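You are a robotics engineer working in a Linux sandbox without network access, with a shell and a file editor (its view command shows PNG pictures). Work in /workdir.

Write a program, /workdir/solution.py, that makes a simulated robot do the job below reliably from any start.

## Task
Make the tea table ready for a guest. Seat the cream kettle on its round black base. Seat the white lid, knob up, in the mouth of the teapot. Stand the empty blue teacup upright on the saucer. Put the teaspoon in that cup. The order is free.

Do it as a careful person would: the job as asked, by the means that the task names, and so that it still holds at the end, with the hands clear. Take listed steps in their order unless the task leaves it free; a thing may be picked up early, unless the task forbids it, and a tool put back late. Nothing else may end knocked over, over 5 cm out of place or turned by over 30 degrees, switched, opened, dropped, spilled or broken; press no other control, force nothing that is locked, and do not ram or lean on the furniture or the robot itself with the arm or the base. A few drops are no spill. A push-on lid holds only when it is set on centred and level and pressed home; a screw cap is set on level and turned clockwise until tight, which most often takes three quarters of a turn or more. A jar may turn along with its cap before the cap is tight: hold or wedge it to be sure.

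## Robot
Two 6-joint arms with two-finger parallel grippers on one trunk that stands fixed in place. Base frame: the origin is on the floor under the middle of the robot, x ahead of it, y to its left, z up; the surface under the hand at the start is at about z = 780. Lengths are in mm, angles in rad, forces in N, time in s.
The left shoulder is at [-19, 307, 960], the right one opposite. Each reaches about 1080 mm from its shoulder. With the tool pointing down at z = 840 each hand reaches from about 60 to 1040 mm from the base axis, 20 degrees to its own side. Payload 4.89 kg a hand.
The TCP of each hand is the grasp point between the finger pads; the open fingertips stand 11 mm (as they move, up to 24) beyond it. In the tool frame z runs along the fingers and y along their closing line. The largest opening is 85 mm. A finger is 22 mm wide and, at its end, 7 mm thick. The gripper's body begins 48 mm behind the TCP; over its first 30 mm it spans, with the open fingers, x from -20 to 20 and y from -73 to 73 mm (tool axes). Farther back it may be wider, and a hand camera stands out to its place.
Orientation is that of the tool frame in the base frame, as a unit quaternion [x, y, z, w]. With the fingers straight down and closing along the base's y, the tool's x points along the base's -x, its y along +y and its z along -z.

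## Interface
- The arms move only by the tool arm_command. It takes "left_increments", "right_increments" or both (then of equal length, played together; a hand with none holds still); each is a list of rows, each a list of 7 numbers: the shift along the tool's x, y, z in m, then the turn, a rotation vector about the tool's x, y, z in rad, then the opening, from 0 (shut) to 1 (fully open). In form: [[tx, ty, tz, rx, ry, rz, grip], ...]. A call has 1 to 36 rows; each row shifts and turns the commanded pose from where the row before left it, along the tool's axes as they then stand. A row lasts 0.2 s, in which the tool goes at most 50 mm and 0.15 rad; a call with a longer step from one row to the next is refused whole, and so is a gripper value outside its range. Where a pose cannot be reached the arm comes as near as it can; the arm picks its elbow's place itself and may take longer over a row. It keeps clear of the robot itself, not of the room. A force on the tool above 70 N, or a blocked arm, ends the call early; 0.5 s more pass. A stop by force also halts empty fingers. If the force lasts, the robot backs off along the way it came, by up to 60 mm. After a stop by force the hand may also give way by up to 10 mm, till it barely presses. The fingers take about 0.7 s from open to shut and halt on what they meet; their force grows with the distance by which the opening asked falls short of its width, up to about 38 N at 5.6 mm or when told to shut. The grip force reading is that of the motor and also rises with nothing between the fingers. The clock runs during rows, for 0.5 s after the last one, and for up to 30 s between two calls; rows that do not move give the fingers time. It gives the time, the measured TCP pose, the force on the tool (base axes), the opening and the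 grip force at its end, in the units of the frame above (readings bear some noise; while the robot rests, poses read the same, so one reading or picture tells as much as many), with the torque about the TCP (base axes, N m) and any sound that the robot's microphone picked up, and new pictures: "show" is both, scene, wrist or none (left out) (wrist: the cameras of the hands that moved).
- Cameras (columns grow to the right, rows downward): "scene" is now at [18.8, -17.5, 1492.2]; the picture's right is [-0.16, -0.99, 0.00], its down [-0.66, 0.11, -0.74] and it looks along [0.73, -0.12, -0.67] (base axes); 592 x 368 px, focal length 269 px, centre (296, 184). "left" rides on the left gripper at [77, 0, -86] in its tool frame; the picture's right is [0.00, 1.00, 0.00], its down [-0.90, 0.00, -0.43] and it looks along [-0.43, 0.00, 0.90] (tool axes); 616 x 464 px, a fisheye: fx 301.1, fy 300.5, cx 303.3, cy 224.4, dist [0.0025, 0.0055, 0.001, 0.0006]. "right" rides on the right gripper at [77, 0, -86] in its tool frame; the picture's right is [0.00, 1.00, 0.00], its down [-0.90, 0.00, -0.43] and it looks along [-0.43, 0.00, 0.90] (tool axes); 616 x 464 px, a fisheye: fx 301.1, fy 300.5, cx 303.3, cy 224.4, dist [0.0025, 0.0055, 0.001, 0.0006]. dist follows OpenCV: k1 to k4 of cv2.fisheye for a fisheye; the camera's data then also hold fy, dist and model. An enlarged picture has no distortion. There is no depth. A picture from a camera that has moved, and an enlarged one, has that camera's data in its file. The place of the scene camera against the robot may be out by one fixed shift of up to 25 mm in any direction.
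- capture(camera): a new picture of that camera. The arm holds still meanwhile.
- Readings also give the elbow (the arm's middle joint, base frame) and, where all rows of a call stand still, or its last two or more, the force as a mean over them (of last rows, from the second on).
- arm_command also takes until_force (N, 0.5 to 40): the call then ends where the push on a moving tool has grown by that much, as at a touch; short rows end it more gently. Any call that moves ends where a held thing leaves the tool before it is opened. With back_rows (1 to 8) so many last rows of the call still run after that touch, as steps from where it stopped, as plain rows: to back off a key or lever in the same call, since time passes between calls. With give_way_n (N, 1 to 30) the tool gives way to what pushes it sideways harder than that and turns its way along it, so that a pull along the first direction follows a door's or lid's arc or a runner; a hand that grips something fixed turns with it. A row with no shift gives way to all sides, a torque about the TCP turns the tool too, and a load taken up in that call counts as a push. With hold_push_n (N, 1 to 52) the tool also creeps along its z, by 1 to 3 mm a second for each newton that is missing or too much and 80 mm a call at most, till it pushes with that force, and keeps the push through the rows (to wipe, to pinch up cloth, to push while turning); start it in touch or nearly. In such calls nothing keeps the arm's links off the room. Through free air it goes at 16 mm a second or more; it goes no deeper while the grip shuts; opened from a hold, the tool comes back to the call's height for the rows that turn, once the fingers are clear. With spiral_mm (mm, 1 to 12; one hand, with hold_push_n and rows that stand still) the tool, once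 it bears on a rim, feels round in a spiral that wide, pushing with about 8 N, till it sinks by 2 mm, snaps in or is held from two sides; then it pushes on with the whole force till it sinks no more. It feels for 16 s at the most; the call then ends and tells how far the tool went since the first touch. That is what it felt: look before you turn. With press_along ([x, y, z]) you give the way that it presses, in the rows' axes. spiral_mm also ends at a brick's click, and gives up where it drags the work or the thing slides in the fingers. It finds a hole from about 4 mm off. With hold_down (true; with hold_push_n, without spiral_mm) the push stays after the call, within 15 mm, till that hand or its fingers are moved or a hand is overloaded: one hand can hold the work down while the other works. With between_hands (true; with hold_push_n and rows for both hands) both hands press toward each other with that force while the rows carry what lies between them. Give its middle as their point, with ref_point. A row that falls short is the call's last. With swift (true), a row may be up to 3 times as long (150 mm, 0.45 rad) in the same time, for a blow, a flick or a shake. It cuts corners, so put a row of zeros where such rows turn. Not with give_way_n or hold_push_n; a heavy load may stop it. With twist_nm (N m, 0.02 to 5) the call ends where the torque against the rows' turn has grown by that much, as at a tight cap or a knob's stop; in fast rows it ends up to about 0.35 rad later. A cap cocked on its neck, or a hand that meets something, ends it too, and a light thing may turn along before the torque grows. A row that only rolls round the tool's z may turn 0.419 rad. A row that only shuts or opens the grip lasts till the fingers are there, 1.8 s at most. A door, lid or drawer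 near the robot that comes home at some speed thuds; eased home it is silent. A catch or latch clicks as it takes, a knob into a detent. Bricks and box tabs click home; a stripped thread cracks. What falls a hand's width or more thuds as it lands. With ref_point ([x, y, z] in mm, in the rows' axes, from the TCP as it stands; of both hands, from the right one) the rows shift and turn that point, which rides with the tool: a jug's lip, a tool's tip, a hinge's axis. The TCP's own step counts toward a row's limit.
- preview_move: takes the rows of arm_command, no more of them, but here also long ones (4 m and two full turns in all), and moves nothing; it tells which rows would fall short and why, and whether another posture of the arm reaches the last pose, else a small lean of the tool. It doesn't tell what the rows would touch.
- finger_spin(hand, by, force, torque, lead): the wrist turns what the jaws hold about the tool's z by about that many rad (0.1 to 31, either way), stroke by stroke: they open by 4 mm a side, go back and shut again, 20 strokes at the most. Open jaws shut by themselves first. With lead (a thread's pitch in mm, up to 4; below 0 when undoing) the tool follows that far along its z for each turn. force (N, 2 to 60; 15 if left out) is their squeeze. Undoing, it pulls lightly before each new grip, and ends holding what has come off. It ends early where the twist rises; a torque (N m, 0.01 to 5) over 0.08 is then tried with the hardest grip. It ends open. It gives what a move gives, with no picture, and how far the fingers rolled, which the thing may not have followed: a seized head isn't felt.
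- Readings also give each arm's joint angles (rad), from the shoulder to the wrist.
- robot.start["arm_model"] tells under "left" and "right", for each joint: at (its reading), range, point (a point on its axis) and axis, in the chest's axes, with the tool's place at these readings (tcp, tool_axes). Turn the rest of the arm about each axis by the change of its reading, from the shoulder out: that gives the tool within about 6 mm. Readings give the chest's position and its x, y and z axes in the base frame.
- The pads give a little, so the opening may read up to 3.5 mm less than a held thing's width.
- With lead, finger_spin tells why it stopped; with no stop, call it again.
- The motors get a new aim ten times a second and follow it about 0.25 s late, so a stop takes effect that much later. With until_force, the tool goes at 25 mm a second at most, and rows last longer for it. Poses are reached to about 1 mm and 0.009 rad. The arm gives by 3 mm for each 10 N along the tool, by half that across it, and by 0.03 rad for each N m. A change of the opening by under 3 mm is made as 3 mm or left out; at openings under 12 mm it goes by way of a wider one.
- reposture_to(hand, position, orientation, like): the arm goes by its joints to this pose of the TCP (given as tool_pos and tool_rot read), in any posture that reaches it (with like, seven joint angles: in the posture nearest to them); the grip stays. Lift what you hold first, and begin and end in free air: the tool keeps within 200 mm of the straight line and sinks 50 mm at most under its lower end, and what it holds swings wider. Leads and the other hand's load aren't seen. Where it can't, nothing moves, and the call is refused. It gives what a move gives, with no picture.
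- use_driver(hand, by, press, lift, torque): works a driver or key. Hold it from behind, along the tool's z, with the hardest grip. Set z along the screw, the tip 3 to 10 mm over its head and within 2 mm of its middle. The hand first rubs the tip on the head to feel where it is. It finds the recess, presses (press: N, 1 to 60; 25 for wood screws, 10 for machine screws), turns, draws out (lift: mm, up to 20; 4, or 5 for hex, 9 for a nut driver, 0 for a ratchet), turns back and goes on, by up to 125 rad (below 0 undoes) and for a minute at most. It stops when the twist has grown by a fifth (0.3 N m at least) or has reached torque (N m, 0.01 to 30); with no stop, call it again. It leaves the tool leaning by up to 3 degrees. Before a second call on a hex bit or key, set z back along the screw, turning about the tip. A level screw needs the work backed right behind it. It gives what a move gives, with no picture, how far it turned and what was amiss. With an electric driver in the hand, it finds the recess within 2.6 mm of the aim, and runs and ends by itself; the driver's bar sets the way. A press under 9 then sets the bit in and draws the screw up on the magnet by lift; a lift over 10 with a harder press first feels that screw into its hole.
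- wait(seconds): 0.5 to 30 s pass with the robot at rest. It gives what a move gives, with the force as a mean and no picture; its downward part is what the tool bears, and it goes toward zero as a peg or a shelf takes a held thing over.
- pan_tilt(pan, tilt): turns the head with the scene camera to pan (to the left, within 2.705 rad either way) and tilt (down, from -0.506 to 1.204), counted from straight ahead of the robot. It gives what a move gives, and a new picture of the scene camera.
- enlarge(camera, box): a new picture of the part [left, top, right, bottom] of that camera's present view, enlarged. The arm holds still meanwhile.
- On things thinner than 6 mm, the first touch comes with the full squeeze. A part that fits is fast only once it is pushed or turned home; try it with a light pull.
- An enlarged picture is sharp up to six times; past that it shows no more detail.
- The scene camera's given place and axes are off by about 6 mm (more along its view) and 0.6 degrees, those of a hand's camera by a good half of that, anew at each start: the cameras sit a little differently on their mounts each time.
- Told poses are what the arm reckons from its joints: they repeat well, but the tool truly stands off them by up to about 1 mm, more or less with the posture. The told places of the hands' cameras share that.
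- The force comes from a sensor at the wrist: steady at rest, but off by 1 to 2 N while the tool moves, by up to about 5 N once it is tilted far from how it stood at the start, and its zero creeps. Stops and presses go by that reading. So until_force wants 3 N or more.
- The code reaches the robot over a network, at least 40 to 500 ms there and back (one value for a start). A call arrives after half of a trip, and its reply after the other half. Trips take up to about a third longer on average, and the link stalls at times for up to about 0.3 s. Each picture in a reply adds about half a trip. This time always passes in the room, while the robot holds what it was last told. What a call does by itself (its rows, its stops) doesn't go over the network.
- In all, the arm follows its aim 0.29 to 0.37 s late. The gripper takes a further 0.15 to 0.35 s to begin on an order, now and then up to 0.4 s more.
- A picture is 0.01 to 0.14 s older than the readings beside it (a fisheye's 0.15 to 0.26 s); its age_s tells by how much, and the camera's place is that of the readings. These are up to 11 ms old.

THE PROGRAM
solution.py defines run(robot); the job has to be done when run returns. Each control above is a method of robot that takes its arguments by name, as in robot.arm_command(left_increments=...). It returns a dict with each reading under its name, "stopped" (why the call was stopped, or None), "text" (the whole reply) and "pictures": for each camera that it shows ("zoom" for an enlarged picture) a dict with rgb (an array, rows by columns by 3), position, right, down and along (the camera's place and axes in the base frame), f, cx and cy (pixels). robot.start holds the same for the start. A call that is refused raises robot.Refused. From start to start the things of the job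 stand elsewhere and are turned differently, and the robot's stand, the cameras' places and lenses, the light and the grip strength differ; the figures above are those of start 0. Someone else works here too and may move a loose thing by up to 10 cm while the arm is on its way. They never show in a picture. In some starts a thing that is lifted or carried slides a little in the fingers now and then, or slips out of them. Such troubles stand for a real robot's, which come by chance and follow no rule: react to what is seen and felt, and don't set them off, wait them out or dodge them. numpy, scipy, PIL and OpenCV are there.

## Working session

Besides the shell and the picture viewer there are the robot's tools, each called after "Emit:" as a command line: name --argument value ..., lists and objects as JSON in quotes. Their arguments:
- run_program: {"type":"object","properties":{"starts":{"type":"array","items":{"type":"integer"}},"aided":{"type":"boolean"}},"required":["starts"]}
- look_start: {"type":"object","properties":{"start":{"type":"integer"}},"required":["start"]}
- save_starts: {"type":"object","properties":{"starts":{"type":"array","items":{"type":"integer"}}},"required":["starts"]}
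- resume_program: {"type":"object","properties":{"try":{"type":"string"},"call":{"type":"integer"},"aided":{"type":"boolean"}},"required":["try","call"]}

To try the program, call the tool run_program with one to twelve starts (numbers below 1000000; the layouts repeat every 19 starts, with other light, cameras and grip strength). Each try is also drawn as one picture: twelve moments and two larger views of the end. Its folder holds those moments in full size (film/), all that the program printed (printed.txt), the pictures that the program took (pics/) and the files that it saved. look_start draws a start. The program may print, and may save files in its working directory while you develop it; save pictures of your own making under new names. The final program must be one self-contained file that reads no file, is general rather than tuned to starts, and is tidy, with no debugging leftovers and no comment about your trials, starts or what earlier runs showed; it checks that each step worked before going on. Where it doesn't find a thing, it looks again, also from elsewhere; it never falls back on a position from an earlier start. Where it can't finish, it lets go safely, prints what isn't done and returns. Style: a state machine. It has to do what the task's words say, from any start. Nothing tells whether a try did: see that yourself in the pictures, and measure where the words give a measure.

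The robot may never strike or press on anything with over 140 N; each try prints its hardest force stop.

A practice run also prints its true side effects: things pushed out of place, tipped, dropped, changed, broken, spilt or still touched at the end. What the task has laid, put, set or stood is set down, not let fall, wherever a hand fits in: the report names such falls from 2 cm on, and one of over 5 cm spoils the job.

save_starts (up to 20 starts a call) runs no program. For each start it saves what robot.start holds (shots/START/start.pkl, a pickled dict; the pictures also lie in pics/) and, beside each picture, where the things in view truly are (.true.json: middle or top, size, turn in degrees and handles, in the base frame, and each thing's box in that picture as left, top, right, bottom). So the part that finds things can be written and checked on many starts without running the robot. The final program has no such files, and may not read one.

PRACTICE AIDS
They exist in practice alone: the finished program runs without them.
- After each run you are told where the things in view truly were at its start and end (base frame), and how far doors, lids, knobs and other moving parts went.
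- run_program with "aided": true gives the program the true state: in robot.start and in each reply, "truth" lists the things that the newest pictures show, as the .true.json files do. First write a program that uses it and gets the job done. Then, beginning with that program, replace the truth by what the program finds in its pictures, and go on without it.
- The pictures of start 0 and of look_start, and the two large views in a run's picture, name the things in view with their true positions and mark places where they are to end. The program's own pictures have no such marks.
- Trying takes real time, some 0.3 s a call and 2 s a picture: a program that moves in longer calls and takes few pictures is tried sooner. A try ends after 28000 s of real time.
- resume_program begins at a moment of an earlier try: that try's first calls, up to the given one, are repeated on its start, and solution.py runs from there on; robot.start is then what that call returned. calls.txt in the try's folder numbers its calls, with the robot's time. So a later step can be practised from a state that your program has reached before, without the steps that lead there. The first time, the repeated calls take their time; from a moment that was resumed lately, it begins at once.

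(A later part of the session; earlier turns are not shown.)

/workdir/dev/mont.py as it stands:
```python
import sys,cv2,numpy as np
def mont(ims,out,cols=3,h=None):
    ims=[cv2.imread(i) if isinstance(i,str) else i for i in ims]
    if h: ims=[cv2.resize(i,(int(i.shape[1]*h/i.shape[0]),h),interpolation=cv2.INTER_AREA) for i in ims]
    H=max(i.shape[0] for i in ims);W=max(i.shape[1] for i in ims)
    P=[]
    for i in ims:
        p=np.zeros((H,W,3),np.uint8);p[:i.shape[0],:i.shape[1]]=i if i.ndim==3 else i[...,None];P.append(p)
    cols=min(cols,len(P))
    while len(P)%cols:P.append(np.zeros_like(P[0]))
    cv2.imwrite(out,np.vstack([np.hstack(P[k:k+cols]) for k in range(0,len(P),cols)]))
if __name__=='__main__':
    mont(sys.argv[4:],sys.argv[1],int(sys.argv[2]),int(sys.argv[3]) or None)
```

```bash
cd /workdir && cat parts/50_arm.py
```

```text
# ---------------------------------------------------------------- the arm and the room

JOINTS = [0, 1, 3, 4, 5, 6]
RETREATS = [(70, 0), (0, 90), (60, 80), (20, 200), (150, 60), (150, 200), (260, 150), (260, 300)]
VIEW_CHANGES = sorted(
    (lean + 0.4 * abs(swing) + farther / 500 + 0.15 * abs(spin), lean, swing, farther, spin)
    for lean, swing, farther, spin in product(
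        np.arange(0, 1.1, 0.1), (0, -0.3, 0.3, -0.6, 0.6), (0, 60, 130), (0, -1.4, 1.4)))


class Kinematics:
    """A six-joint arm with three parallel joints. Works on whole arrays of poses or postures."""

    def __init__(self, start, side):
        model = start["arm_model"][side]
        points, axes = np.array(model["point"])[JOINTS], np.array(model["axis"])[JOINTS]
        self.sign = 1.0 if side == "right" else -1.0
        self.shoulder = points[0] + start["chest position"]
        self.upper, self.fore = length(np.cross(points[2:4] - points[1:3], axes[1]))
        self.offset = abs((points[4] - points[0]) @ axes[1])
        self.wrist = abs((points[5] - points[4]) @ axes[4])
        self.hand = abs((model["tcp"] - points[4]) @ axes[5])
        self.low, self.high = np.array(model["range"])[JOINTS].T + [[0.08], [-0.08]]

    def outward(self, point):
        return bearing(point - self.shoulder)

    def forward(self, q):
        """The tool's poses, and spheres that enclose the links."""
        azimuth = self.sign * q[:, 0]
        out, inward = heading(azimuth), self.sign * heading(azimuth + np.pi / 2)

        def pitched(angle):
            return out * np.sin(angle)[:, None] + UP * np.cos(angle)[:, None]

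        elbow = self.shoulder + self.upper * pitched(q[:, 1])
        bend = elbow + self.fore * pitched(q[:, 1] + q[:, 2])
        pitch = q[:, 1] + q[:, 2] - q[:, 3]
        link = pitched(pitch + np.pi / 2)
        first = bend + self.offset * inward
        second = first + self.wrist * link
        z = inward * np.cos(q[:, 4:5]) - pitched(pitch) * np.sin(q[:, 4:5])
        x = -link * np.cos(q[:, 5:]) - self.sign * np.cross(z, link) * np.sin(q[:, 5:])
        tools = np.tile(np.eye(4), (len(q), 1, 1))
        tools[:, :3] = np.stack([x, np.cross(z, x), z, second + self.hand * z], -1)
        balls = [(elbow, 70), (elbow + self.offset * inward, 75), (bend - 10 * inward, 55),
                 ((bend + first) / 2, 50), (first - 15 * link, 55), ((first + second) / 2, 50),
                 (second - 15 * z, 55)]
        balls += [(elbow + share * (bend - elbow), 55) for share in (0.2, 0.4, 0.6, 0.8)]
        return tools, np.stack([np.c_[centre, np.full(len(q), radius)] for centre, radius in balls], 1)

    def inverse(self, tools, flipped):
        """The joint angles for these poses, and whether each is within easy reach."""
        x, z = tools[:, :3, 0], tools[:, :3, 2]
        second = tools[:, :3, 3] - self.hand * z - self.shoulder
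        radius = np.maximum(length(second[:, :2]), self.offset)
        azimuth = bearing(second) - self.sign * np.arcsin(self.offset / radius)
        out, inward = heading(azimuth), self.sign * heading(azimuth + np.pi / 2)
        way = -1.0 if flipped else 1.0
        q5 = way * np.arccos(np.clip(dot(z, inward), -1, 1))
        pitch = np.arctan2(-way * dot(z, out), -way * z[:, 2])
        link = out * np.cos(pitch)[:, None] - UP * np.sin(pitch)[:, None]
        first = second - self.wrist * link
        ahead, above = dot(first, out), first[:, 2]
        cosine = (ahead ** 2 + above ** 2 - self.upper ** 2 - self.fore ** 2) / (2 * self.upper * self.fore)
        q3 = np.arccos(np.clip(cosine, -1, 1))
        q2 = np.arctan2(ahead, above) - np.arctan2(self.fore * np.sin(q3), self.upper + self.fore * np.cos(q3))
        middle = (self.low[3] + self.high[3]) / 2
        q4 = middle + wrap(q2 + q3 - pitch - middle)
        q6 = self.sign * np.arctan2(-dot(x, np.cross(z, link)), -dot(x, link))
        q = np.stack([self.sign * azimuth, q2, q3, q4, q5, q6], -1)
        easy = (q3 > 0.22) & (np.abs(np.sin(q5)) > 0.3) & (radius > 300)
        return q, easy & (q > self.low).all(-1) & (q < self.high).all(-1)


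def gripper_balls(opening):
    """Spheres (x, y, z, radius) in the tool frame that enclose the hand and its camera."""
    tip, half = fingertip(opening), opening / 2
    finger = np.array([(6, half + 3.5, tip - 5, 5), (-6, half + 3.5, tip - 5, 5),
                       (5, half + 5, tip - 18, 7), (-5, half + 5, tip - 18, 7),
                       (0, half + 15, tip - 40, 16), (0, half / 2 + 34, -45, 18), (0, 42 + opening / 10, -68, 22)])
    body = [(0, 0, -70, 26), (0, 0, -100, 42), (0, 0, -145, 44), (0, 0, -195, 48),
            (-42, 0, -85, 22), (55, 0, -100, 14), (81, 0, -95, 22)]
    return np.vstack([finger, finger * [1, -1, 1, 1], body])


class Room:
    """What is in the way: the table, upright cylinders on it, walls behind it and furniture beside it."""

    def __init__(self, table):
        self.table = table
        self.things = {}
        self.walls = []
        for axis, way in product((0, 1), (-1, 1)):
            normal = way * table.pose[:3, axis]
            distance = normal @ table.pose[:3, 3] + TABLE_SIZE[axis] / 2
            if distance > 0:
                self.walls.append((normal, distance + 25, axis == 0))

    def clearance(self, balls, without=(), floor=True):
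        """The least distance of the spheres (last but one axis) from the room."""
        centres, z = balls[..., :3], balls[..., 2]
        free = np.hypot(np.maximum(self.table.inset(centres) + 230, 0), np.maximum(z - TABLE_Z - 100, 0))
        if floor:
            free = np.minimum(free, z - TABLE_Z)
        for normal, distance, has_shelf in self.walls:
            ahead = distance - centres @ normal
            depth, under = (170, 1360) if has_shelf else (50, 1300)
            free = np.minimum(free, np.minimum(ahead, np.maximum(ahead - depth, under - z)))
        return (np.minimum(free, self.distance(centres, without)) - balls[..., 3]).min(-1)

    def cylinders(self, without):
        return np.reshape([row for name, rows in self.things.items() if name not in without for row in rows], (-1, 5))

    def distance(self, points, without=()):
        """How far each point is from the things on the table."""
        x, y, radius, low, high = self.cylinders(without).T
        aside = np.hypot(points[..., 0:1] - x, points[..., 1:2] - y) - radius
        over = np.maximum(low - points[..., 2:], points[..., 2:] - high)
        outside = np.hypot(np.maximum(aside, 0), np.maximum(over, 0))
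        return (outside + np.minimum(np.maximum(aside, over), 0)).min(-1, initial=np.inf)


class Arm:
    """One arm with its hand and camera: plans its ways through the room and follows them."""

    def __init__(self, robot, side, room):
        self.robot, self.side, self.room = robot, side, room
        self.kinematics = Kinematics(robot.start, side)
        self.state = robot.start
        self.opening = min(self.width, FULL_OPENING)
        self.camera_error = np.zeros(6)
        self.load = np.zeros((0, 4))

    def reading(self, name):
        return np.array(self.state[f"{self.side}_{name}"], float)

    @property
    def tool(self):
        return pose(self.reading("tool_pos"), Rotation.from_quat(self.reading("tool_rot")).as_matrix())

    @property
    def posture(self):
        return self.reading("joint angles")[JOINTS]

    @property
    def flipped(self):
        return self.posture[4] < 0

    @property
    def width(self):
        return float(self.reading("width"))

    @property
    def burden(self):
        return -self.reading("contact_force")[2]

    def clearance(self, postures, opening, load=None, without=(), floor=True):
        tools, links = self.kinematics.forward(postures)
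        hand = placed(tools, np.vstack([gripper_balls(opening), self.load if load is None else load]))
        return np.minimum(self.room.clearance(links, without), self.room.clearance(hand, without, floor))

    def leeway(self, tools, opening, flipped=False, load=None, **options):
        """The least clearance on the way through these poses; far below zero if out of reach."""
        postures, easy = self.kinematics.inverse(tools, flipped)
        if not easy.all() or (np.abs(np.diff(postures, axis=0)) > 1).any():
            return -1000.0
        return self.clearance(postures, opening, load, **options).min()

    def command(self, rows, **options):
        self.state = self.robot.arm_command(**{f"{self.side}_increments": rows}, **options)
        return self.state["stopped"]

    def follow(self, tools, step, force=None):
        """Move through the poses by that many mm a row, easing in and out. Tells why it stopped."""
        options = {"until_force": force} if force else {}
        tools = np.concatenate([self.tool[None], tools])
        spins = Rotation.from_matrix(tools[:, :3, :3])
        legs = np.maximum(length(np.diff(tools[:, :3, 3], axis=0)) / step,
                          (spins[:-1].inv() * spins[1:]).magnitude() / min(0.135, step / 150))
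        way = np.r_[0, np.cumsum(legs + 1e-9)]
        count = int(way[-1]) + (3 if step > 5 and way[-1] > 1 else 1)
        pace = np.minimum(1, (np.minimum(np.arange(count), np.arange(count)[::-1]) + 1) / 3 + (step <= 5))
        at = np.minimum(np.r_[0, np.cumsum(pace)] / pace.sum() * way[-1], way[-1])
        spins = Slerp(way, spins)(at)
        places = np.stack([np.interp(at, way, tools[:, i, 3]) for i in range(3)], -1)
        rows = np.c_[spins[:-1].inv().apply(np.diff(places, axis=0)) / 1000,
                     (spins[:-1].inv() * spins[1:]).as_rotvec(),
                     np.full(count, self.opening / FULL_OPENING)].tolist()
        for first in range(0, count, 36):
            stopped = self.command(rows[first:first + 36], **options)
            if stopped:
                return stopped
        return None

    def move(self, tools, step=45.0, force=None):
        """Follow the poses to their end, or raise."""
        tools = tools.reshape(-1, 4, 4)
        stopped = self.follow(tools, step, force)
        if stopped:
            raise Trouble(f"a move was cut short ({stopped})")
        if length(self.tool[:3, 3] - tools[-1, :3, 3]) > 12:
            raise Trouble("a move fell short of its goal")

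    def feel(self, tool, step, force):
        """Move slowly to a pose, but stop at a touch. Tells how much of the way is left."""
        stopped = self.follow(tool.reshape(-1, 4, 4), step, force)
        return length(self.tool[:3, 3] - tool.reshape(-1, 4, 4)[-1, :3, 3]) if stopped else 0.0

    def settle(self, goal):
        """Take out what the last move left over."""
        for _ in range(2):
            rest = np.linalg.inv(self.tool) @ goal
            if length(rest[:3, 3]) > 0.7 or length(turn_vector(rest[:3, :3])) > 0.005:
                self.move(goal, 10)

    def set_opening(self, opening):
        self.opening = opening
        self.command([[0, 0, 0, 0, 0, 0, opening / FULL_OPENING]] * 2)

    def rest(self, seconds=0.5):
        self.state = self.robot.wait(seconds=seconds)

    def retreats(self, posture):
        """The posture itself, and those with the tool raised and drawn toward the robot."""
        tool = self.kinematics.forward(posture[None])[0][0]
        home = -heading(self.kinematics.outward(tool[:3, 3]))
        tools = np.array([shifted(tool, up * UP + back * home) for up, back in RETREATS])
        postures, easy = self.kinematics.inverse(tools, posture[4] < 0)
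        return [posture, *postures[easy & (np.abs(postures[:, 5] - posture[5]) < 1.5)]]

    def escape(self, posture, opening):
        """Postures that lead from this one into the open, each the roomiest in plain reach of the last."""
        way = [posture]
        for spread in (0.1, 0.2, 0.3, 0.3, 0.3):
            near = way[-1] + spread * TRIALS[1:300] ** 3
            near = np.r_[way[-1:], near[self.kinematics.inverse(self.kinematics.forward(near)[0], posture[4] < 0)[1]]]
            free = np.array([self.clearance(leg, opening) for leg in np.linspace(way[-1], near, 8)])
            if free[0, 0] < 80:
                way.append(near[np.where(free.min(0) > min(free[0, 0] - 0.5, 20), free[-1], -np.inf).argmax()])
        return way

    def route(self, goal):
        """Postures from here to the goal's posture that keep clear of the room, or None."""
        opening = max(self.opening, min(self.width, FULL_OPENING))
        at_ends = self.clearance(np.stack([self.posture, goal]), opening).min()
        best = (min(at_ends - 1, 8.0), None)
        for tight in (False, True):
            out, back = (self.escape(end, opening) if tight else [end] for end in (self.posture, goal))
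            ways = [out + [a, b] + back[::-1] for a, b in product(self.retreats(out[-1]), self.retreats(back[-1]))]
            for way in sorted(ways, key=lambda way: length(np.diff(way, axis=0)[:, :4]).sum()):
                postures = trace(way, 0.04)
                best = max(best, (self.clearance(postures, opening).min(), postures), key=lambda entry: entry[0])
                if best[1] is not None and best[0] >= min(at_ends - 1, 20.0):
                    return best[1]
        return best[1]

    def go(self, tool, flipped=False):
        """Bring the tool to a pose in free air."""
        if flipped != self.flipped:
            self.flip_wrist()
        postures, easy = self.kinematics.inverse(tool[None], flipped)
        way = self.route(postures[0]) if easy[0] else None
        if way is None:
            raise Trouble("no clear way for the arm")
        self.move(np.concatenate([self.kinematics.forward(way)[0], tool[None]]))

    def rest_pose(self, flipped):
        """A pose high over the table and close to the robot."""
        azimuth = self.kinematics.outward(self.room.table.pose[:3, 3]) - self.kinematics.sign * 0.2
        return pose(self.kinematics.shoulder + 600 * heading(azimuth) + 330 * UP,
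                    tool_axes(azimuth, 1.2, np.pi * flipped))

    def flip_wrist(self):
        """Change to the wrist's other posture."""
        flipped = self.flipped
        self.go(self.rest_pose(flipped), flipped)
        after = self.rest_pose(not flipped)
        like = np.insert(self.kinematics.inverse(after[None], not flipped)[0][0], 2, 0.0)
        self.state = self.robot.reposture_to(
            hand=self.side, position=after[:3, 3].tolist(), like=like.tolist(),
            orientation=Rotation.from_matrix(after[:3, :3]).as_quat().tolist())
        if self.flipped == flipped:
            raise Trouble("the wrist did not change its posture")

    def snap(self, centre=None, radius=None):
        """An undistorted picture of the ball around the centre, or of all ahead of the fingers."""
        lens, tool = self.robot.start["pictures"][self.side], self.tool
        height, width = lens["rgb"].shape[:2]
        box = np.array([0.16 * width, 0, 0.84 * width, 0.66 * height])
        if centre is not None:
            ray = apply(np.linalg.inv(tool), centre) - CAMERA_AT
            side = np.array([ray[1], ray @ np.cross(CAMERA_ALONG, [0, 1, 0])])
            middle = (lens["cx"], lens["cy"]) + lens["f"] * unit(side) * np.arctan2(length(side), ray @ CAMERA_ALONG)
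            half = lens["f"] * np.clip(radius / length(ray), 0.15, 0.7)
            middle = np.clip(middle, 30, (width - 30, height - 30))
            box = np.clip(np.r_[middle - half, middle + half], 0, (width, height, width, height))
        reply = self.robot.enlarge(camera=self.side, box=[int(edge) for edge in box])
        picture = Picture(reply["pictures"]["zoom"], tool, min(self.width, FULL_OPENING))
        picture.correct(self.camera_error)
        picture.balance(self.room.table)
        return picture

    def view_pose(self, centre, azimuth, lean, distance, roll=0.0):
        """The pose from which the camera sees the centre clear of the fingers, leaning by that much."""
        aim = turn([0, -0.2, 0]) @ UP
        axes = tool_axes(azimuth, lean, roll) @ turn([0, 0.2, 0])
        return pose(centre - axes @ (CAMERA_AT + distance * aim), axes)

    def look_at(self, centre, radius, distance, lean=0.0, aside=0.0, roll=0.0, without=()):
        """Take a picture from the free viewpoint that comes nearest to the one asked for."""
        azimuth = self.kinematics.outward(centre) + aside
        targets = centre + ring(radius / 2, 0.0, 8)
        best = (np.inf, None)
        for cost, more, swing, farther, spin in VIEW_CHANGES:
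            if cost >= best[0]:
                break
            tool = self.view_pose(centre, azimuth + swing, lean + more, distance + farther, roll + spin)
            if self.leeway(tool[None], FULL_OPENING) > 25:
                sight = np.linspace(apply(tool, CAMERA_AT), targets, 25)[:-2]
                hidden = (self.room.distance(sight, without) < 0).any(0).mean()
                best = min(best, (cost + 1.5 * hidden, tool), key=lambda entry: entry[0])
        if best[1] is None:
            raise Trouble("no free viewpoint")
        self.go(best[1])
        self.rest()
        return self.snap(centre, radius)
```

```bash
cd /workdir && ls runs/041_start338 && wc -l runs/041_start338/calls.txt && cat dev/seg.sh dev/pics.py && cat dev/driver.py dev/midtest.py && sed -n 1,12p runs/041_start338/calls.txt | cut -c1-200
```

```text
calls.txt
film
film.png
pics
printed.txt
solution.py
340 runs/041_start338/calls.txt
# sh dev/seg.sh run from to : log lines between call numbers
awk -v a=$2 -v b=$3 '/^[A-Z_]+ .*#[0-9]+ t=/{match($0,/#[0-9]+/);n=substr($0,RSTART+1,RLENGTH-1)+0} n>=a&&n<b' /workdir/runs/$1/log.txt | sed 's/^     / /; s/  */ /g' | cut -c1-${4:-170}
"""montage of a run's zoom pictures between two times: python dev/pics.py 023_start112 t0 t1 [t0 t1 ...]"""
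import sys,glob,cv2
from mont import mont
d='/workdir/runs/'+sys.argv[1];R=list(map(float,sys.argv[2:]))
calls=[l.split() for l in open(d+'/calls.txt') if 'enlarge' in l]
files=sorted(glob.glob(d+'/pics/*zoom.png'),key=lambda f:int(f.split('/')[-1].split('_')[0]));ims=[]
for c,f in zip(calls,files):
    if any(a<=float(c[1])<=b for a,b in zip(R[::2],R[1::2])):
        im=cv2.imread(f);s=min(320/im.shape[1],250/im.shape[0]);im=cv2.resize(im,None,fx=s,fy=s,interpolation=cv2.INTER_AREA);cv2.putText(im,f'#{c[0]} {c[1]}',(3,14),0,.5,(0,255,255),1);ims.append(im)
mont(ims,'/tmp/v1.png',4)
import sys; sys.path.insert(0,'/workdir/dev')
from spy import *
def run(robot): run_logged(robot)
"""run the whole machine from the middle of an earlier try"""
import sys,pickle; sys.path.insert(0,'/workdir/dev')
from spy import *
def mid(robot,shot,saucer=None,jobs=None):
    saved=pickle.load(open(f'/workdir/shots/{shot}/start.pkl','rb'))
    now=robot.wait(seconds=0.5)
    def setup(m):
        m.robot.start={**saved,**{k:v for k,v in now.items() if k!='pictures'}}
        if jobs: m.jobs=[j() for j in jobs]
        s0=m.survey
        def survey():
            r=s0()
            if saucer: m.note(SAUCER,standing(*saucer))
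            return r
        m.survey=survey
    run_logged(robot,setup)
1 2.9 s arm_command
2 6.7 s arm_command
3 8.0 s wait
4 8.2 s enlarge
5 12.3 s arm_command
6 13.6 s wait
7 13.9 s enlarge
8 19.9 s arm_command
9 21.1 s wait
10 21.4 s enlarge
11 25.4 s arm_command
12 26.8 s wait
```

```bash
cd /workdir && cp dev/driver.py solution.py && cat dev/spy.py
```

```text
"""dev instrumentation: logs states, fits and truth"""
import sys,pickle,time; sys.path.insert(0,'/workdir/dev')
import core
from core import *
from ds import OFF,SH
np.set_printoptions(precision=1,suppress=True,linewidth=170)
TRUTH={};PICS=[];STEPS=[]
def tp(t):
    if t['name']=='kettle' and t['tilt']:
        y=np.radians(t['yaw']);th=max(t['foot_top_z'][1]-t['foot_top_z'][0]-196,0)/216
        c=np.array([*t['centre'][:2],np.mean(t['foot_top_z'])])+turn(y*UP)@turn([0,-th,0])@[-31.5,0,-98]
        return f"TRUE(nose down) {c[:2]} z{c[2]-840:.0f} yaw{t['yaw']:.0f} tilt{np.degrees(th):.1f}"
    y=np.radians(t['yaw']);c=np.array(t['centre'],float)-OFF[t['name']]*heading(y)
    return f"TRUE {c[:2]} z{t['foot_top_z'][0]-840:.0f} yaw{(t['yaw']+180*(t['name']=='teaspoon')+180)%360-180:.0f} tilt{t.get('tilt')}"
def ps(p): return 'None' if p is None else f"{p[:2,3]} z{p[2,3]-840:.1f} yaw{np.degrees(yaw_of(p)):.0f} tilt{np.degrees(tilt_of(p)):.1f}"
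class Spy:
    trace=False
    def __init__(s,robot): s.r=robot;s.start=robot.start;s.Refused=robot.Refused;s.n=0;s.t=0;s.t0=time.time()
    def __getattr__(s,name):
        f=getattr(s.r,name)
        def call(**k):
            if s.n>700 or time.time()-s.t0>3000: raise RuntimeError('dev cap reached')
            r=f(**k);s.n+=1;s.t=r.get('time_s',s.t)
            for t in r.get('truth') or []:
                if t['name']=='floral teacup' and (abs(t['yaw']-45)<.5 and t['centre'][1]>-30 or t['centre'][0]<350 or t['centre'][2]>1200): continue
                if t['name'] in SH: TRUTH[SH[t['name']]]=(s.n,t)
            if r.get('stopped'): print(f'     #{s.n} stopped: {r["stopped"][:150]}'.replace('the force on the tool changed by as much as was asked','TOUCH').split('TOUCH;')[0],[r.get(x+'_contact_force') for x in ('left','right') if x+'_increments' in k])
            if s.trace and name=='arm_command': print(f'     #{s.n}',*[np.array(r['right_'+x]) for x in ('tool_pos','contact_force','torque','width')],truth(KETTLE,s))
            return r
        return call
def truth(shape,spy):
    return tp(TRUTH[shape][1])+('' if TRUTH[shape][0]==spy.n else f' (old #{TRUTH[shape][0]})') if shape in TRUTH else ''
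def instrument(robot):
    spy=Spy(robot);depth=[0]
    f0,e0,s0,o0=core.find,core.fit_edges,Arm.snap,Arm.set_opening
    def find(shape,pics,*a,**k):
        depth[0]+=1;p,s=f0(shape,pics,*a,**k);depth[0]-=1
        print(f'     find {shape.name} {s:.2f} {ps(p)}  {truth(shape,spy)}');return p,s
    def fit(shape,place,pics,lee,*a,**k):
        p,s=e0(shape,place,pics,lee,*a,**k)
        if not depth[0]:
            print(f'     fit {shape.name} {s:.2f} {ps(p)} d{(p-place)[:3,3]}  {truth(shape,spy)}');FITS.append((spy.n,shape.name,place,p))
        return p,s
    FITS=[]
    l0=core.fit_loose
    def loose(shape,place,pics,*a,**k):
        depth[0]+=1;p,s=l0(shape,place,pics,*a,**k);depth[0]-=1
        print(f'     loose {shape.name} {s:.2f} {ps(p)} d{(p-place)[:3,3]}  {truth(shape,spy)}');FITS.append((spy.n,shape.name,place,p));return p,s
    core.fit_loose=loose
    def snap(self,*a,**k):
        p=s0(self,*a,**k);PICS.append(dict(n=spy.n,data=p.data,tool=p.tool,opening=p.opening,truth={s.name:t for s,(n,t) in TRUTH.items() if n==spy.n}));return p
    def so(self,o):
        f=self.reading('contact_force');o0(self,o)
        print(f'     #{spy.n} opening {o:.0f}: w {self.width:.1f} ff {self.reading("finger_force"):.0f} F {f}->{self.reading("contact_force")} tool {self.tool[:3,3]}')
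    core.find,core.fit_edges,Arm.snap,Arm.set_opening=find,fit,snap,so
    for st in State:
        name=st.name.lower()
        if hasattr(TeaTable,name):
            def mk(g,name):
                def h(self,*a,**k):
                    STEPS.append(1);assert len(STEPS)<250,'dev step cap';print(f'{name.upper()} {self.job.thing.name if self.job else ""} #{spy.n} t={spy.t:.0f}');return g(self,*a,**k)
                return h
            setattr(TeaTable,name,mk(getattr(TeaTable,name),name))
    def save(m):
        pickle.dump(dict(pics=PICS,fits=FITS,err=m.arm.camera_error,table=m.room.table.pose),open('log.pkl','wb'))
    return spy,save
def run_logged(robot,setup=None):
    out=sys.stdout;sys.stdout=open('log.txt','w',buffering=1)
    spy,save=instrument(robot);m=TeaTable(spy)
    if setup: setup(m)
    try: m.run()
    except Exception:
        import traceback;traceback.print_exc(file=sys.stdout);out.write(traceback.format_exc()[-300:])
    finally: save(m);sys.stdout.close();sys.stdout=out
```

Emit:
run_program --starts '[338,337,335]' --aided true

```text
start 338: the program ran to its end; ended at 380 s after 188 calls; force stops 0; side effects: none; picture: runs/043_start338/film.png
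truly, at the start (base frame, mm): kettle middle [905.0, -558.0, 938.0], turned -70.0 degrees; kettle base middle [1090.0, -280.0, 851.0], turned -48.0 degrees; teapot lid middle [780.0, -394.0, 860.0], turned -144.0 degrees; teapot middle [917.0, -39.0, 899.0], turned -41.0 degrees; floral teacup middle [678.0, -317.0, 868.0], turned 57.0 degrees; floral saucer middle [419.0, -85.0, 849.0], turned -108.0 degrees; teaspoon middle [643.0, -194.0, 847.0], turned -142.0 degrees; floral teacup middle [599.0, 75.0, 868.0], turned 45.0 degrees; Q key middle [419.0, -654.0, 841.0], slid to -0.0 (shut 0.0, open 6.0); A key middle [397.0, -644.0, 833.0], slid to -0.0 (shut 0.0, open 6.0); Z key middle [375.0, -633.0, 825.0], slid to -0.0 (shut 0.0, open 6.0); W key middle [404.0, -669.0, 841.0], slid to -0.0 (shut 0.0, open 6.0); milk jug middle [705.0, 153.0, 890.0], turned 45.0 degrees; S key middle [382.0, -658.0, 833.0], slid to -0.0 (shut 0.0, open 6.0); X key middle [360.0, -648.0, 825.0], slid to -0.0 (shut 0.0, open 6.0); E key middle [389.0, -684.0, 841.0], slid to -0.0 (shut 0.0, open 6.0)
truly, at the end (base frame, mm): kettle middle [1059.0, -272.0, 954.0], turned 164.0 degrees; kettle base middle [1090.0, -280.0, 851.0], turned -48.0 degrees; teapot lid middle [919.0, -41.0, 969.0], turned -141.0 degrees; teapot middle [917.0, -39.0, 899.0], turned -41.0 degrees; floral teacup middle [423.0, -77.0, 873.0], turned 61.0 degrees; floral saucer middle [419.0, -85.0, 849.0], turned -108.0 degrees; teaspoon middle [450.0, -80.0, 896.0], turned -167.0 degrees; yellow floral tea towel middle [383.0, 495.0, 1441.0], its own corners [[303.0, 527.0, 1331.0], [426.0, 439.0, 1323.0], [442.0, 448.0, 1336.0], [343.0, 542.0, 1327.0]], 18% lying open; floral teacup middle [916.0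, -637.0, 1448.0], turned -136.0 degrees; floral teacup middle [599.0, 75.0, 868.0], turned 45.0 degrees; tea tin middle [805.0, -745.0, 1471.0], turned -134.0 degrees; milk jug middle [705.0, 153.0, 890.0], turned 45.0 degrees
truly, parts that move: Q key slides from 0 (shut) to 6 (open) mm: -0 at the start, -0 to -0 on the way, -0 at the end; A key slides from 0 (shut) to 6 (open) mm: -0 at the start, -0 to -0 on the way, -0 at the end; Z key slides from 0 (shut) to 6 (open) mm: -0 at the start, -0 to -0 on the way, -0 at the end; W key slides from 0 (shut) to 6 (open) mm: -0 at the start, -0 to -0 on the way, -0 at the end; S key slides from 0 (shut) to 6 (open) mm: -0 at the start, -0 to -0 on the way, -0 at the end; X key slides from 0 (shut) to 6 (open) mm: -0 at the start, -0 to -0 on the way, -0 at the end; E key slides from 0 (shut) to 6 (open) mm: -0 at the start, -0 to -0 on the way, -0 at the end; D key slides from 0 (shut) to 6 (open) mm: -0 at the start, -0 to -0 on the way, -0 at the end

start 337: the program ran to its end; ended at 528 s after 281 calls; force stops 0; side effects: none; picture: runs/043_start337/film.png
truly, at the start (base frame, mm): kettle middle [908.0, -547.0, 938.0], turned -37.0 degrees; kettle base middle [1123.0, -328.0, 851.0], turned -27.0 degrees; teapot lid middle [846.0, -312.0, 860.0], turned 99.0 degrees; teapot middle [907.0, -84.0, 899.0], turned -45.0 degrees; floral teacup middle [652.0, -262.0, 868.0], turned -46.0 degrees; floral saucer middle [513.0, -66.0, 849.0], turned -110.0 degrees; teaspoon middle [722.0, 20.0, 847.0], turned 21.0 degrees; floral teacup middle [604.0, 80.0, 868.0], turned 45.0 degrees; kettle lid middle [886.0, -530.0, 1039.0], turned to -0.0 degrees (shut 0.0, open 82.0); milk jug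 middle [710.0, 158.0, 890.0], turned 45.0 degrees; Q key middle [419.0, -654.0, 841.0], slid to -0.0 (shut 0.0, open 6.0); W key middle [404.0, -669.0, 841.0], slid to -0.0 (shut 0.0, open 6.0); A key middle [397.0, -644.0, 833.0], slid to -0.0 (shut 0.0, open 6.0); E key middle [389.0, -684.0, 841.0], slid to -0.0 (shut 0.0, open 6.0); S key middle [382.0, -658.0, 833.0], slid to -0.0 (shut 0.0, open 6.0); Z key middle [375.0, -633.0, 825.0], slid to -0.0 (shut 0.0, open 6.0)
truly, at the end (base frame, mm): kettle middle [1091.0, -320.0, 954.0], turned 165.0 degrees; kettle base middle [1123.0, -328.0, 851.0], turned -27.0 degrees; teapot lid middle [909.0, -86.0, 969.0], turned 97.0 degrees; teapot middle [907.0, -84.0, 899.0], turned -45.0 degrees; floral teacup middle [521.0, -74.0, 873.0], turned -46.0 degrees; floral saucer middle [513.0, -66.0, 849.0], turned -110.0 degrees; teaspoon middle [488.0, -88.0, 896.0], turned 43.0 degrees; floral teacup middle [604.0, 80.0, 868.0], turned 45.0 degrees; tea tin middle [805.0, -745.0, 1471.0], turned -134.0 degrees
truly, parts that move: kettle lid turns from 0 (shut) to 82 (open) degrees: -0 at the start, -0 to -0 on the way, -0 at the end; Q key slides from 0 (shut) to 6 (open) mm: -0 at the start, -0 to -0 on the way, -0 at the end; W key slides from 0 (shut) to 6 (open) mm: -0 at the start, -0 to -0 on the way, -0 at the end; A key slides from 0 (shut) to 6 (open) mm: -0 at the start, -0 to -0 on the way, -0 at the end; E key slides from 0 (shut) to 6 (open) mm: -0 at the start, -0 to -0 on the way, -0 at the end; S key slides from 0 (shut) to 6 (open) mm: -0 at the start, -0 to -0 on the way, -0 at the end; Z key slides from 0 (shut) to 6 (open) mm: -0 at the start, -0 to -0 on the way, -0 at the end; D key slides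 from 0 (shut) to 6 (open) mm: -0 at the start, -0 to -0 on the way, -0 at the end

start 335: the program ran to its end; ended at 444 s after 228 calls; force stops 0; side effects: none; picture: runs/043_start335/film.png
truly, at the start (base frame, mm): kettle middle [904.0, -597.0, 938.0], turned 45.0 degrees; kettle base middle [1018.0, -351.0, 851.0], turned 117.0 degrees; teapot lid middle [776.0, -509.0, 860.0], turned 144.0 degrees; teapot middle [889.0, -37.0, 899.0], turned 129.0 degrees; floral teacup middle [598.0, -346.0, 868.0], turned -54.0 degrees; floral saucer middle [486.0, -202.0, 849.0], turned 122.0 degrees; teaspoon middle [834.0, -237.0, 847.0], turned -133.0 degrees; floral teacup middle [511.0, -12.0, 868.0], turned 45.0 degrees; Q key middle [419.0, -654.0, 841.0], slid to -0.0 (shut 0.0, open 6.0); A key middle [397.0, -644.0, 833.0], slid to -0.0 (shut 0.0, open 6.0); Z key middle [375.0, -633.0, 825.0], slid to -0.0 (shut 0.0, open 6.0); milk jug middle [617.0, 65.0, 890.0], turned 45.0 degrees; W key middle [404.0, -669.0, 841.0], slid to -0.0 (shut 0.0, open 6.0); S key middle [382.0, -658.0, 833.0], slid to -0.0 (shut 0.0, open 6.0); X key middle [360.0, -648.0, 825.0], slid to -0.0 (shut 0.0, open 6.0); E key middle [389.0, -684.0, 841.0], slid to -0.0 (shut 0.0, open 6.0)
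truly, at the end (base frame, mm): kettle middle [986.0, -343.0, 954.0], turned 166.0 degrees; kettle base middle [1018.0, -351.0, 851.0], turned 117.0 degrees; teapot lid middle [886.0, -34.0, 969.0], turned 157.0 degrees; teapot middle [889.0, -37.0, 899.0], turned 129.0 degrees; floral teacup middle [493.0, -211.0, 873.0], turned -47.0 degrees; floral saucer middle [486.0, -202.0, 849.0], turned 122.0 degrees; teaspoon middle [510.0, -180.0, 896.0], turned -137.0 degrees; floral teacup middle [916.0, -637.0, 1448.0], turned -136.0 degrees; milk jug middle [617.0, 65.0, 890.0], turned 45.0 degrees; kettle lid middle [1013.0, -350.0, 1055.0], turned to -0.0 degrees (shut 0.0, open 82.0); tea tin middle [805.0, -745.0, 1471.0], turned -134.0 degrees; floral teacup middle [511.0, -12.0, 868.0], turned 45.0 degrees
truly, parts that move: Q key slides from 0 (shut) to 6 (open) mm: -0 at the start, -0 to -0 on the way, -0 at the end; A key slides from 0 (shut) to 6 (open) mm: -0 at the start, -0 to -0 on the way, -0 at the end; Z key slides from 0 (shut) to 6 (open) mm: -0 at the start, -0 to -0 on the way, -0 at the end; W key slides from 0 (shut) to 6 (open) mm: -0 at the start, -0 to -0 on the way, -0 at the end; S key slides from 0 (shut) to 6 (open) mm: -0 at the start, -0 to -0 on the way, -0 at the end; X key slides from 0 (shut) to 6 (open) mm: -0 at the start, -0 to -0 on the way, -0 at the end; E key slides from 0 (shut) to 6 (open) mm: -0 at the start, -0 to -0 on the way, -0 at the end; D key slides from 0 (shut) to 6 (open) mm: -0 at the start, -0 to -0 on the way, -0 at the end
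```

```bash
cd /workdir && cp dev/core.py solution.py; for s in 338 337 335; do echo == $s; grep -E '^[a-z_]+: ' runs/043_start$s/log.txt; done; awk '{print $1,$2,$4}' runs/041_start338/calls.txt | sed -n '150,340p' | tr '\n' ';' | sed 's/arm_command/A/g; s/enlarge/E/g; s/wait/w/g; s/reposture_to/REPOST/g'; cd dev; python pics.py 041_start338 330 520
```

```text
== 338
== 337
carry: no clear way to the cup
grasp: the fingers missed the lid
carry: the kettle has left the fingers
== 335
align: the kettle has slid in the fingers
150 274.3 A;151 276.2 A;152 284.3 A;153 291.4 A;154 293.4 A;155 296.9 A;156 299.4 A;157 300.7 w;158 301.0 E;159 304.4 A;160 305.7 w;161 305.9 E;162 307.6 A;163 310.9 A;164 316.1 REPOST;165 319.0 A;166 320.3 w;167 320.6 E;168 327.1 A;169 328.2 A;170 329.3 A;171 331.6 A;172 334.5 A;173 335.8 w;174 337.1 w;175 340.2 A;176 345.1 A;177 347.9 A;178 353.2 REPOST;179 356.1 A;180 357.4 w;181 357.7 E;182 361.5 A;183 362.8 w;184 363.1 E;185 364.8 A;186 368.1 A;187 373.2 REPOST;188 376.1 A;189 377.4 w;190 377.7 E;191 384.5 A;192 386.5 A;193 390.3 A;194 391.5 w;195 391.8 E;196 395.2 A;197 396.5 w;198 396.8 E;199 398.9 w;200 399.2 E;201 402.5 A;202 404.8 A;203 406.7 A;204 412.5 A;205 415.4 A;206 420.7 REPOST;207 423.6 A;208 425.0 w;209 425.3 E;210 428.9 A;211 430.2 w;212 430.5 E;213 432.1 A;214 435.4 A;215 440.6 REPOST;216 443.5 A;217 444.8 w;218 445.1 E;219 451.9 A;220 453.8 A;221 456.7 A;222 458.0 w;223 458.2 E;224 460.3 w;225 460.6 E;226 463.4 A;227 466.0 A;228 468.1 A;229 473.0 A;230 475.8 A;231 480.9 REPOST;232 483.8 A;233 485.2 w;234 485.4 E;235 488.8 A;236 490.1 w;237 490.4 E;238 492.0 A;239 495.3 A;240 500.4 REPOST;241 503.4 A;242 504.7 w;243 504.9 E;244 511.7 A;245 513.6 A;246 517.5 A;247 518.8 w;248 519.0 E;249 521.2 w;250 521.5 E;251 524.7 A;252 525.8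 A;253 526.9 A;254 530.7 A;255 532.4 A;256 535.5 A;257 540.5 A;258 543.4 A;259 548.5 REPOST;260 551.5 A;261 552.8 w;262 553.0 E;263 556.5 A;264 557.7 w;265 558.0 E;266 559.6 A;267 562.9 A;268 568.0 REPOST;269 571.0 A;270 572.3 w;271 572.5 E;272 579.3 A;273 581.2 A;274 585.0 A;275 586.3 w;276 586.6 E;277 592.8 A;278 594.1 w;279 594.4 E;280 596.9 A;281 598.2 w;282 598.5 E;283 600.6 w;284 600.8 E;285 604.1 A;286 606.3 A;287 608.2 A;288 614.0 A;289 617.0 A;290 622.1 REPOST;291 625.0 A;292 626.3 w;293 626.5 E;294 629.5 A;295 630.8 w;296 631.0 E;297 632.6 A;298 636.0 A;299 641.1 REPOST;300 644.2 A;301 645.6 w;302 645.9 E;303 652.1 A;304 654.2 A;305 658.1 A;306 659.4 w;307 659.7 E;308 667.9 A;309 669.2 w;310 669.5 E;311 671.6 w;312 671.9 E;313 674.5 A;314 678.3 A;315 681.7 A;316 686.7 A;317 690.2 A;318 695.3 REPOST;319 698.2 A;320 699.5 w;321 699.8 E;322 702.9 A;323 704.3 w;324 704.6 E;325 707.1 A;326 708.5 w;327 708.8 E;328 712.9 A;329 714.2 w;330 714.5 E;331 715.8 A;332 717.0 w;333 717.3 E;334 721.0 A;335 722.3 w;336 722.6 E;337 725.4 A;338 726.6 w;339 726.9 E;340 729.8 A;
```

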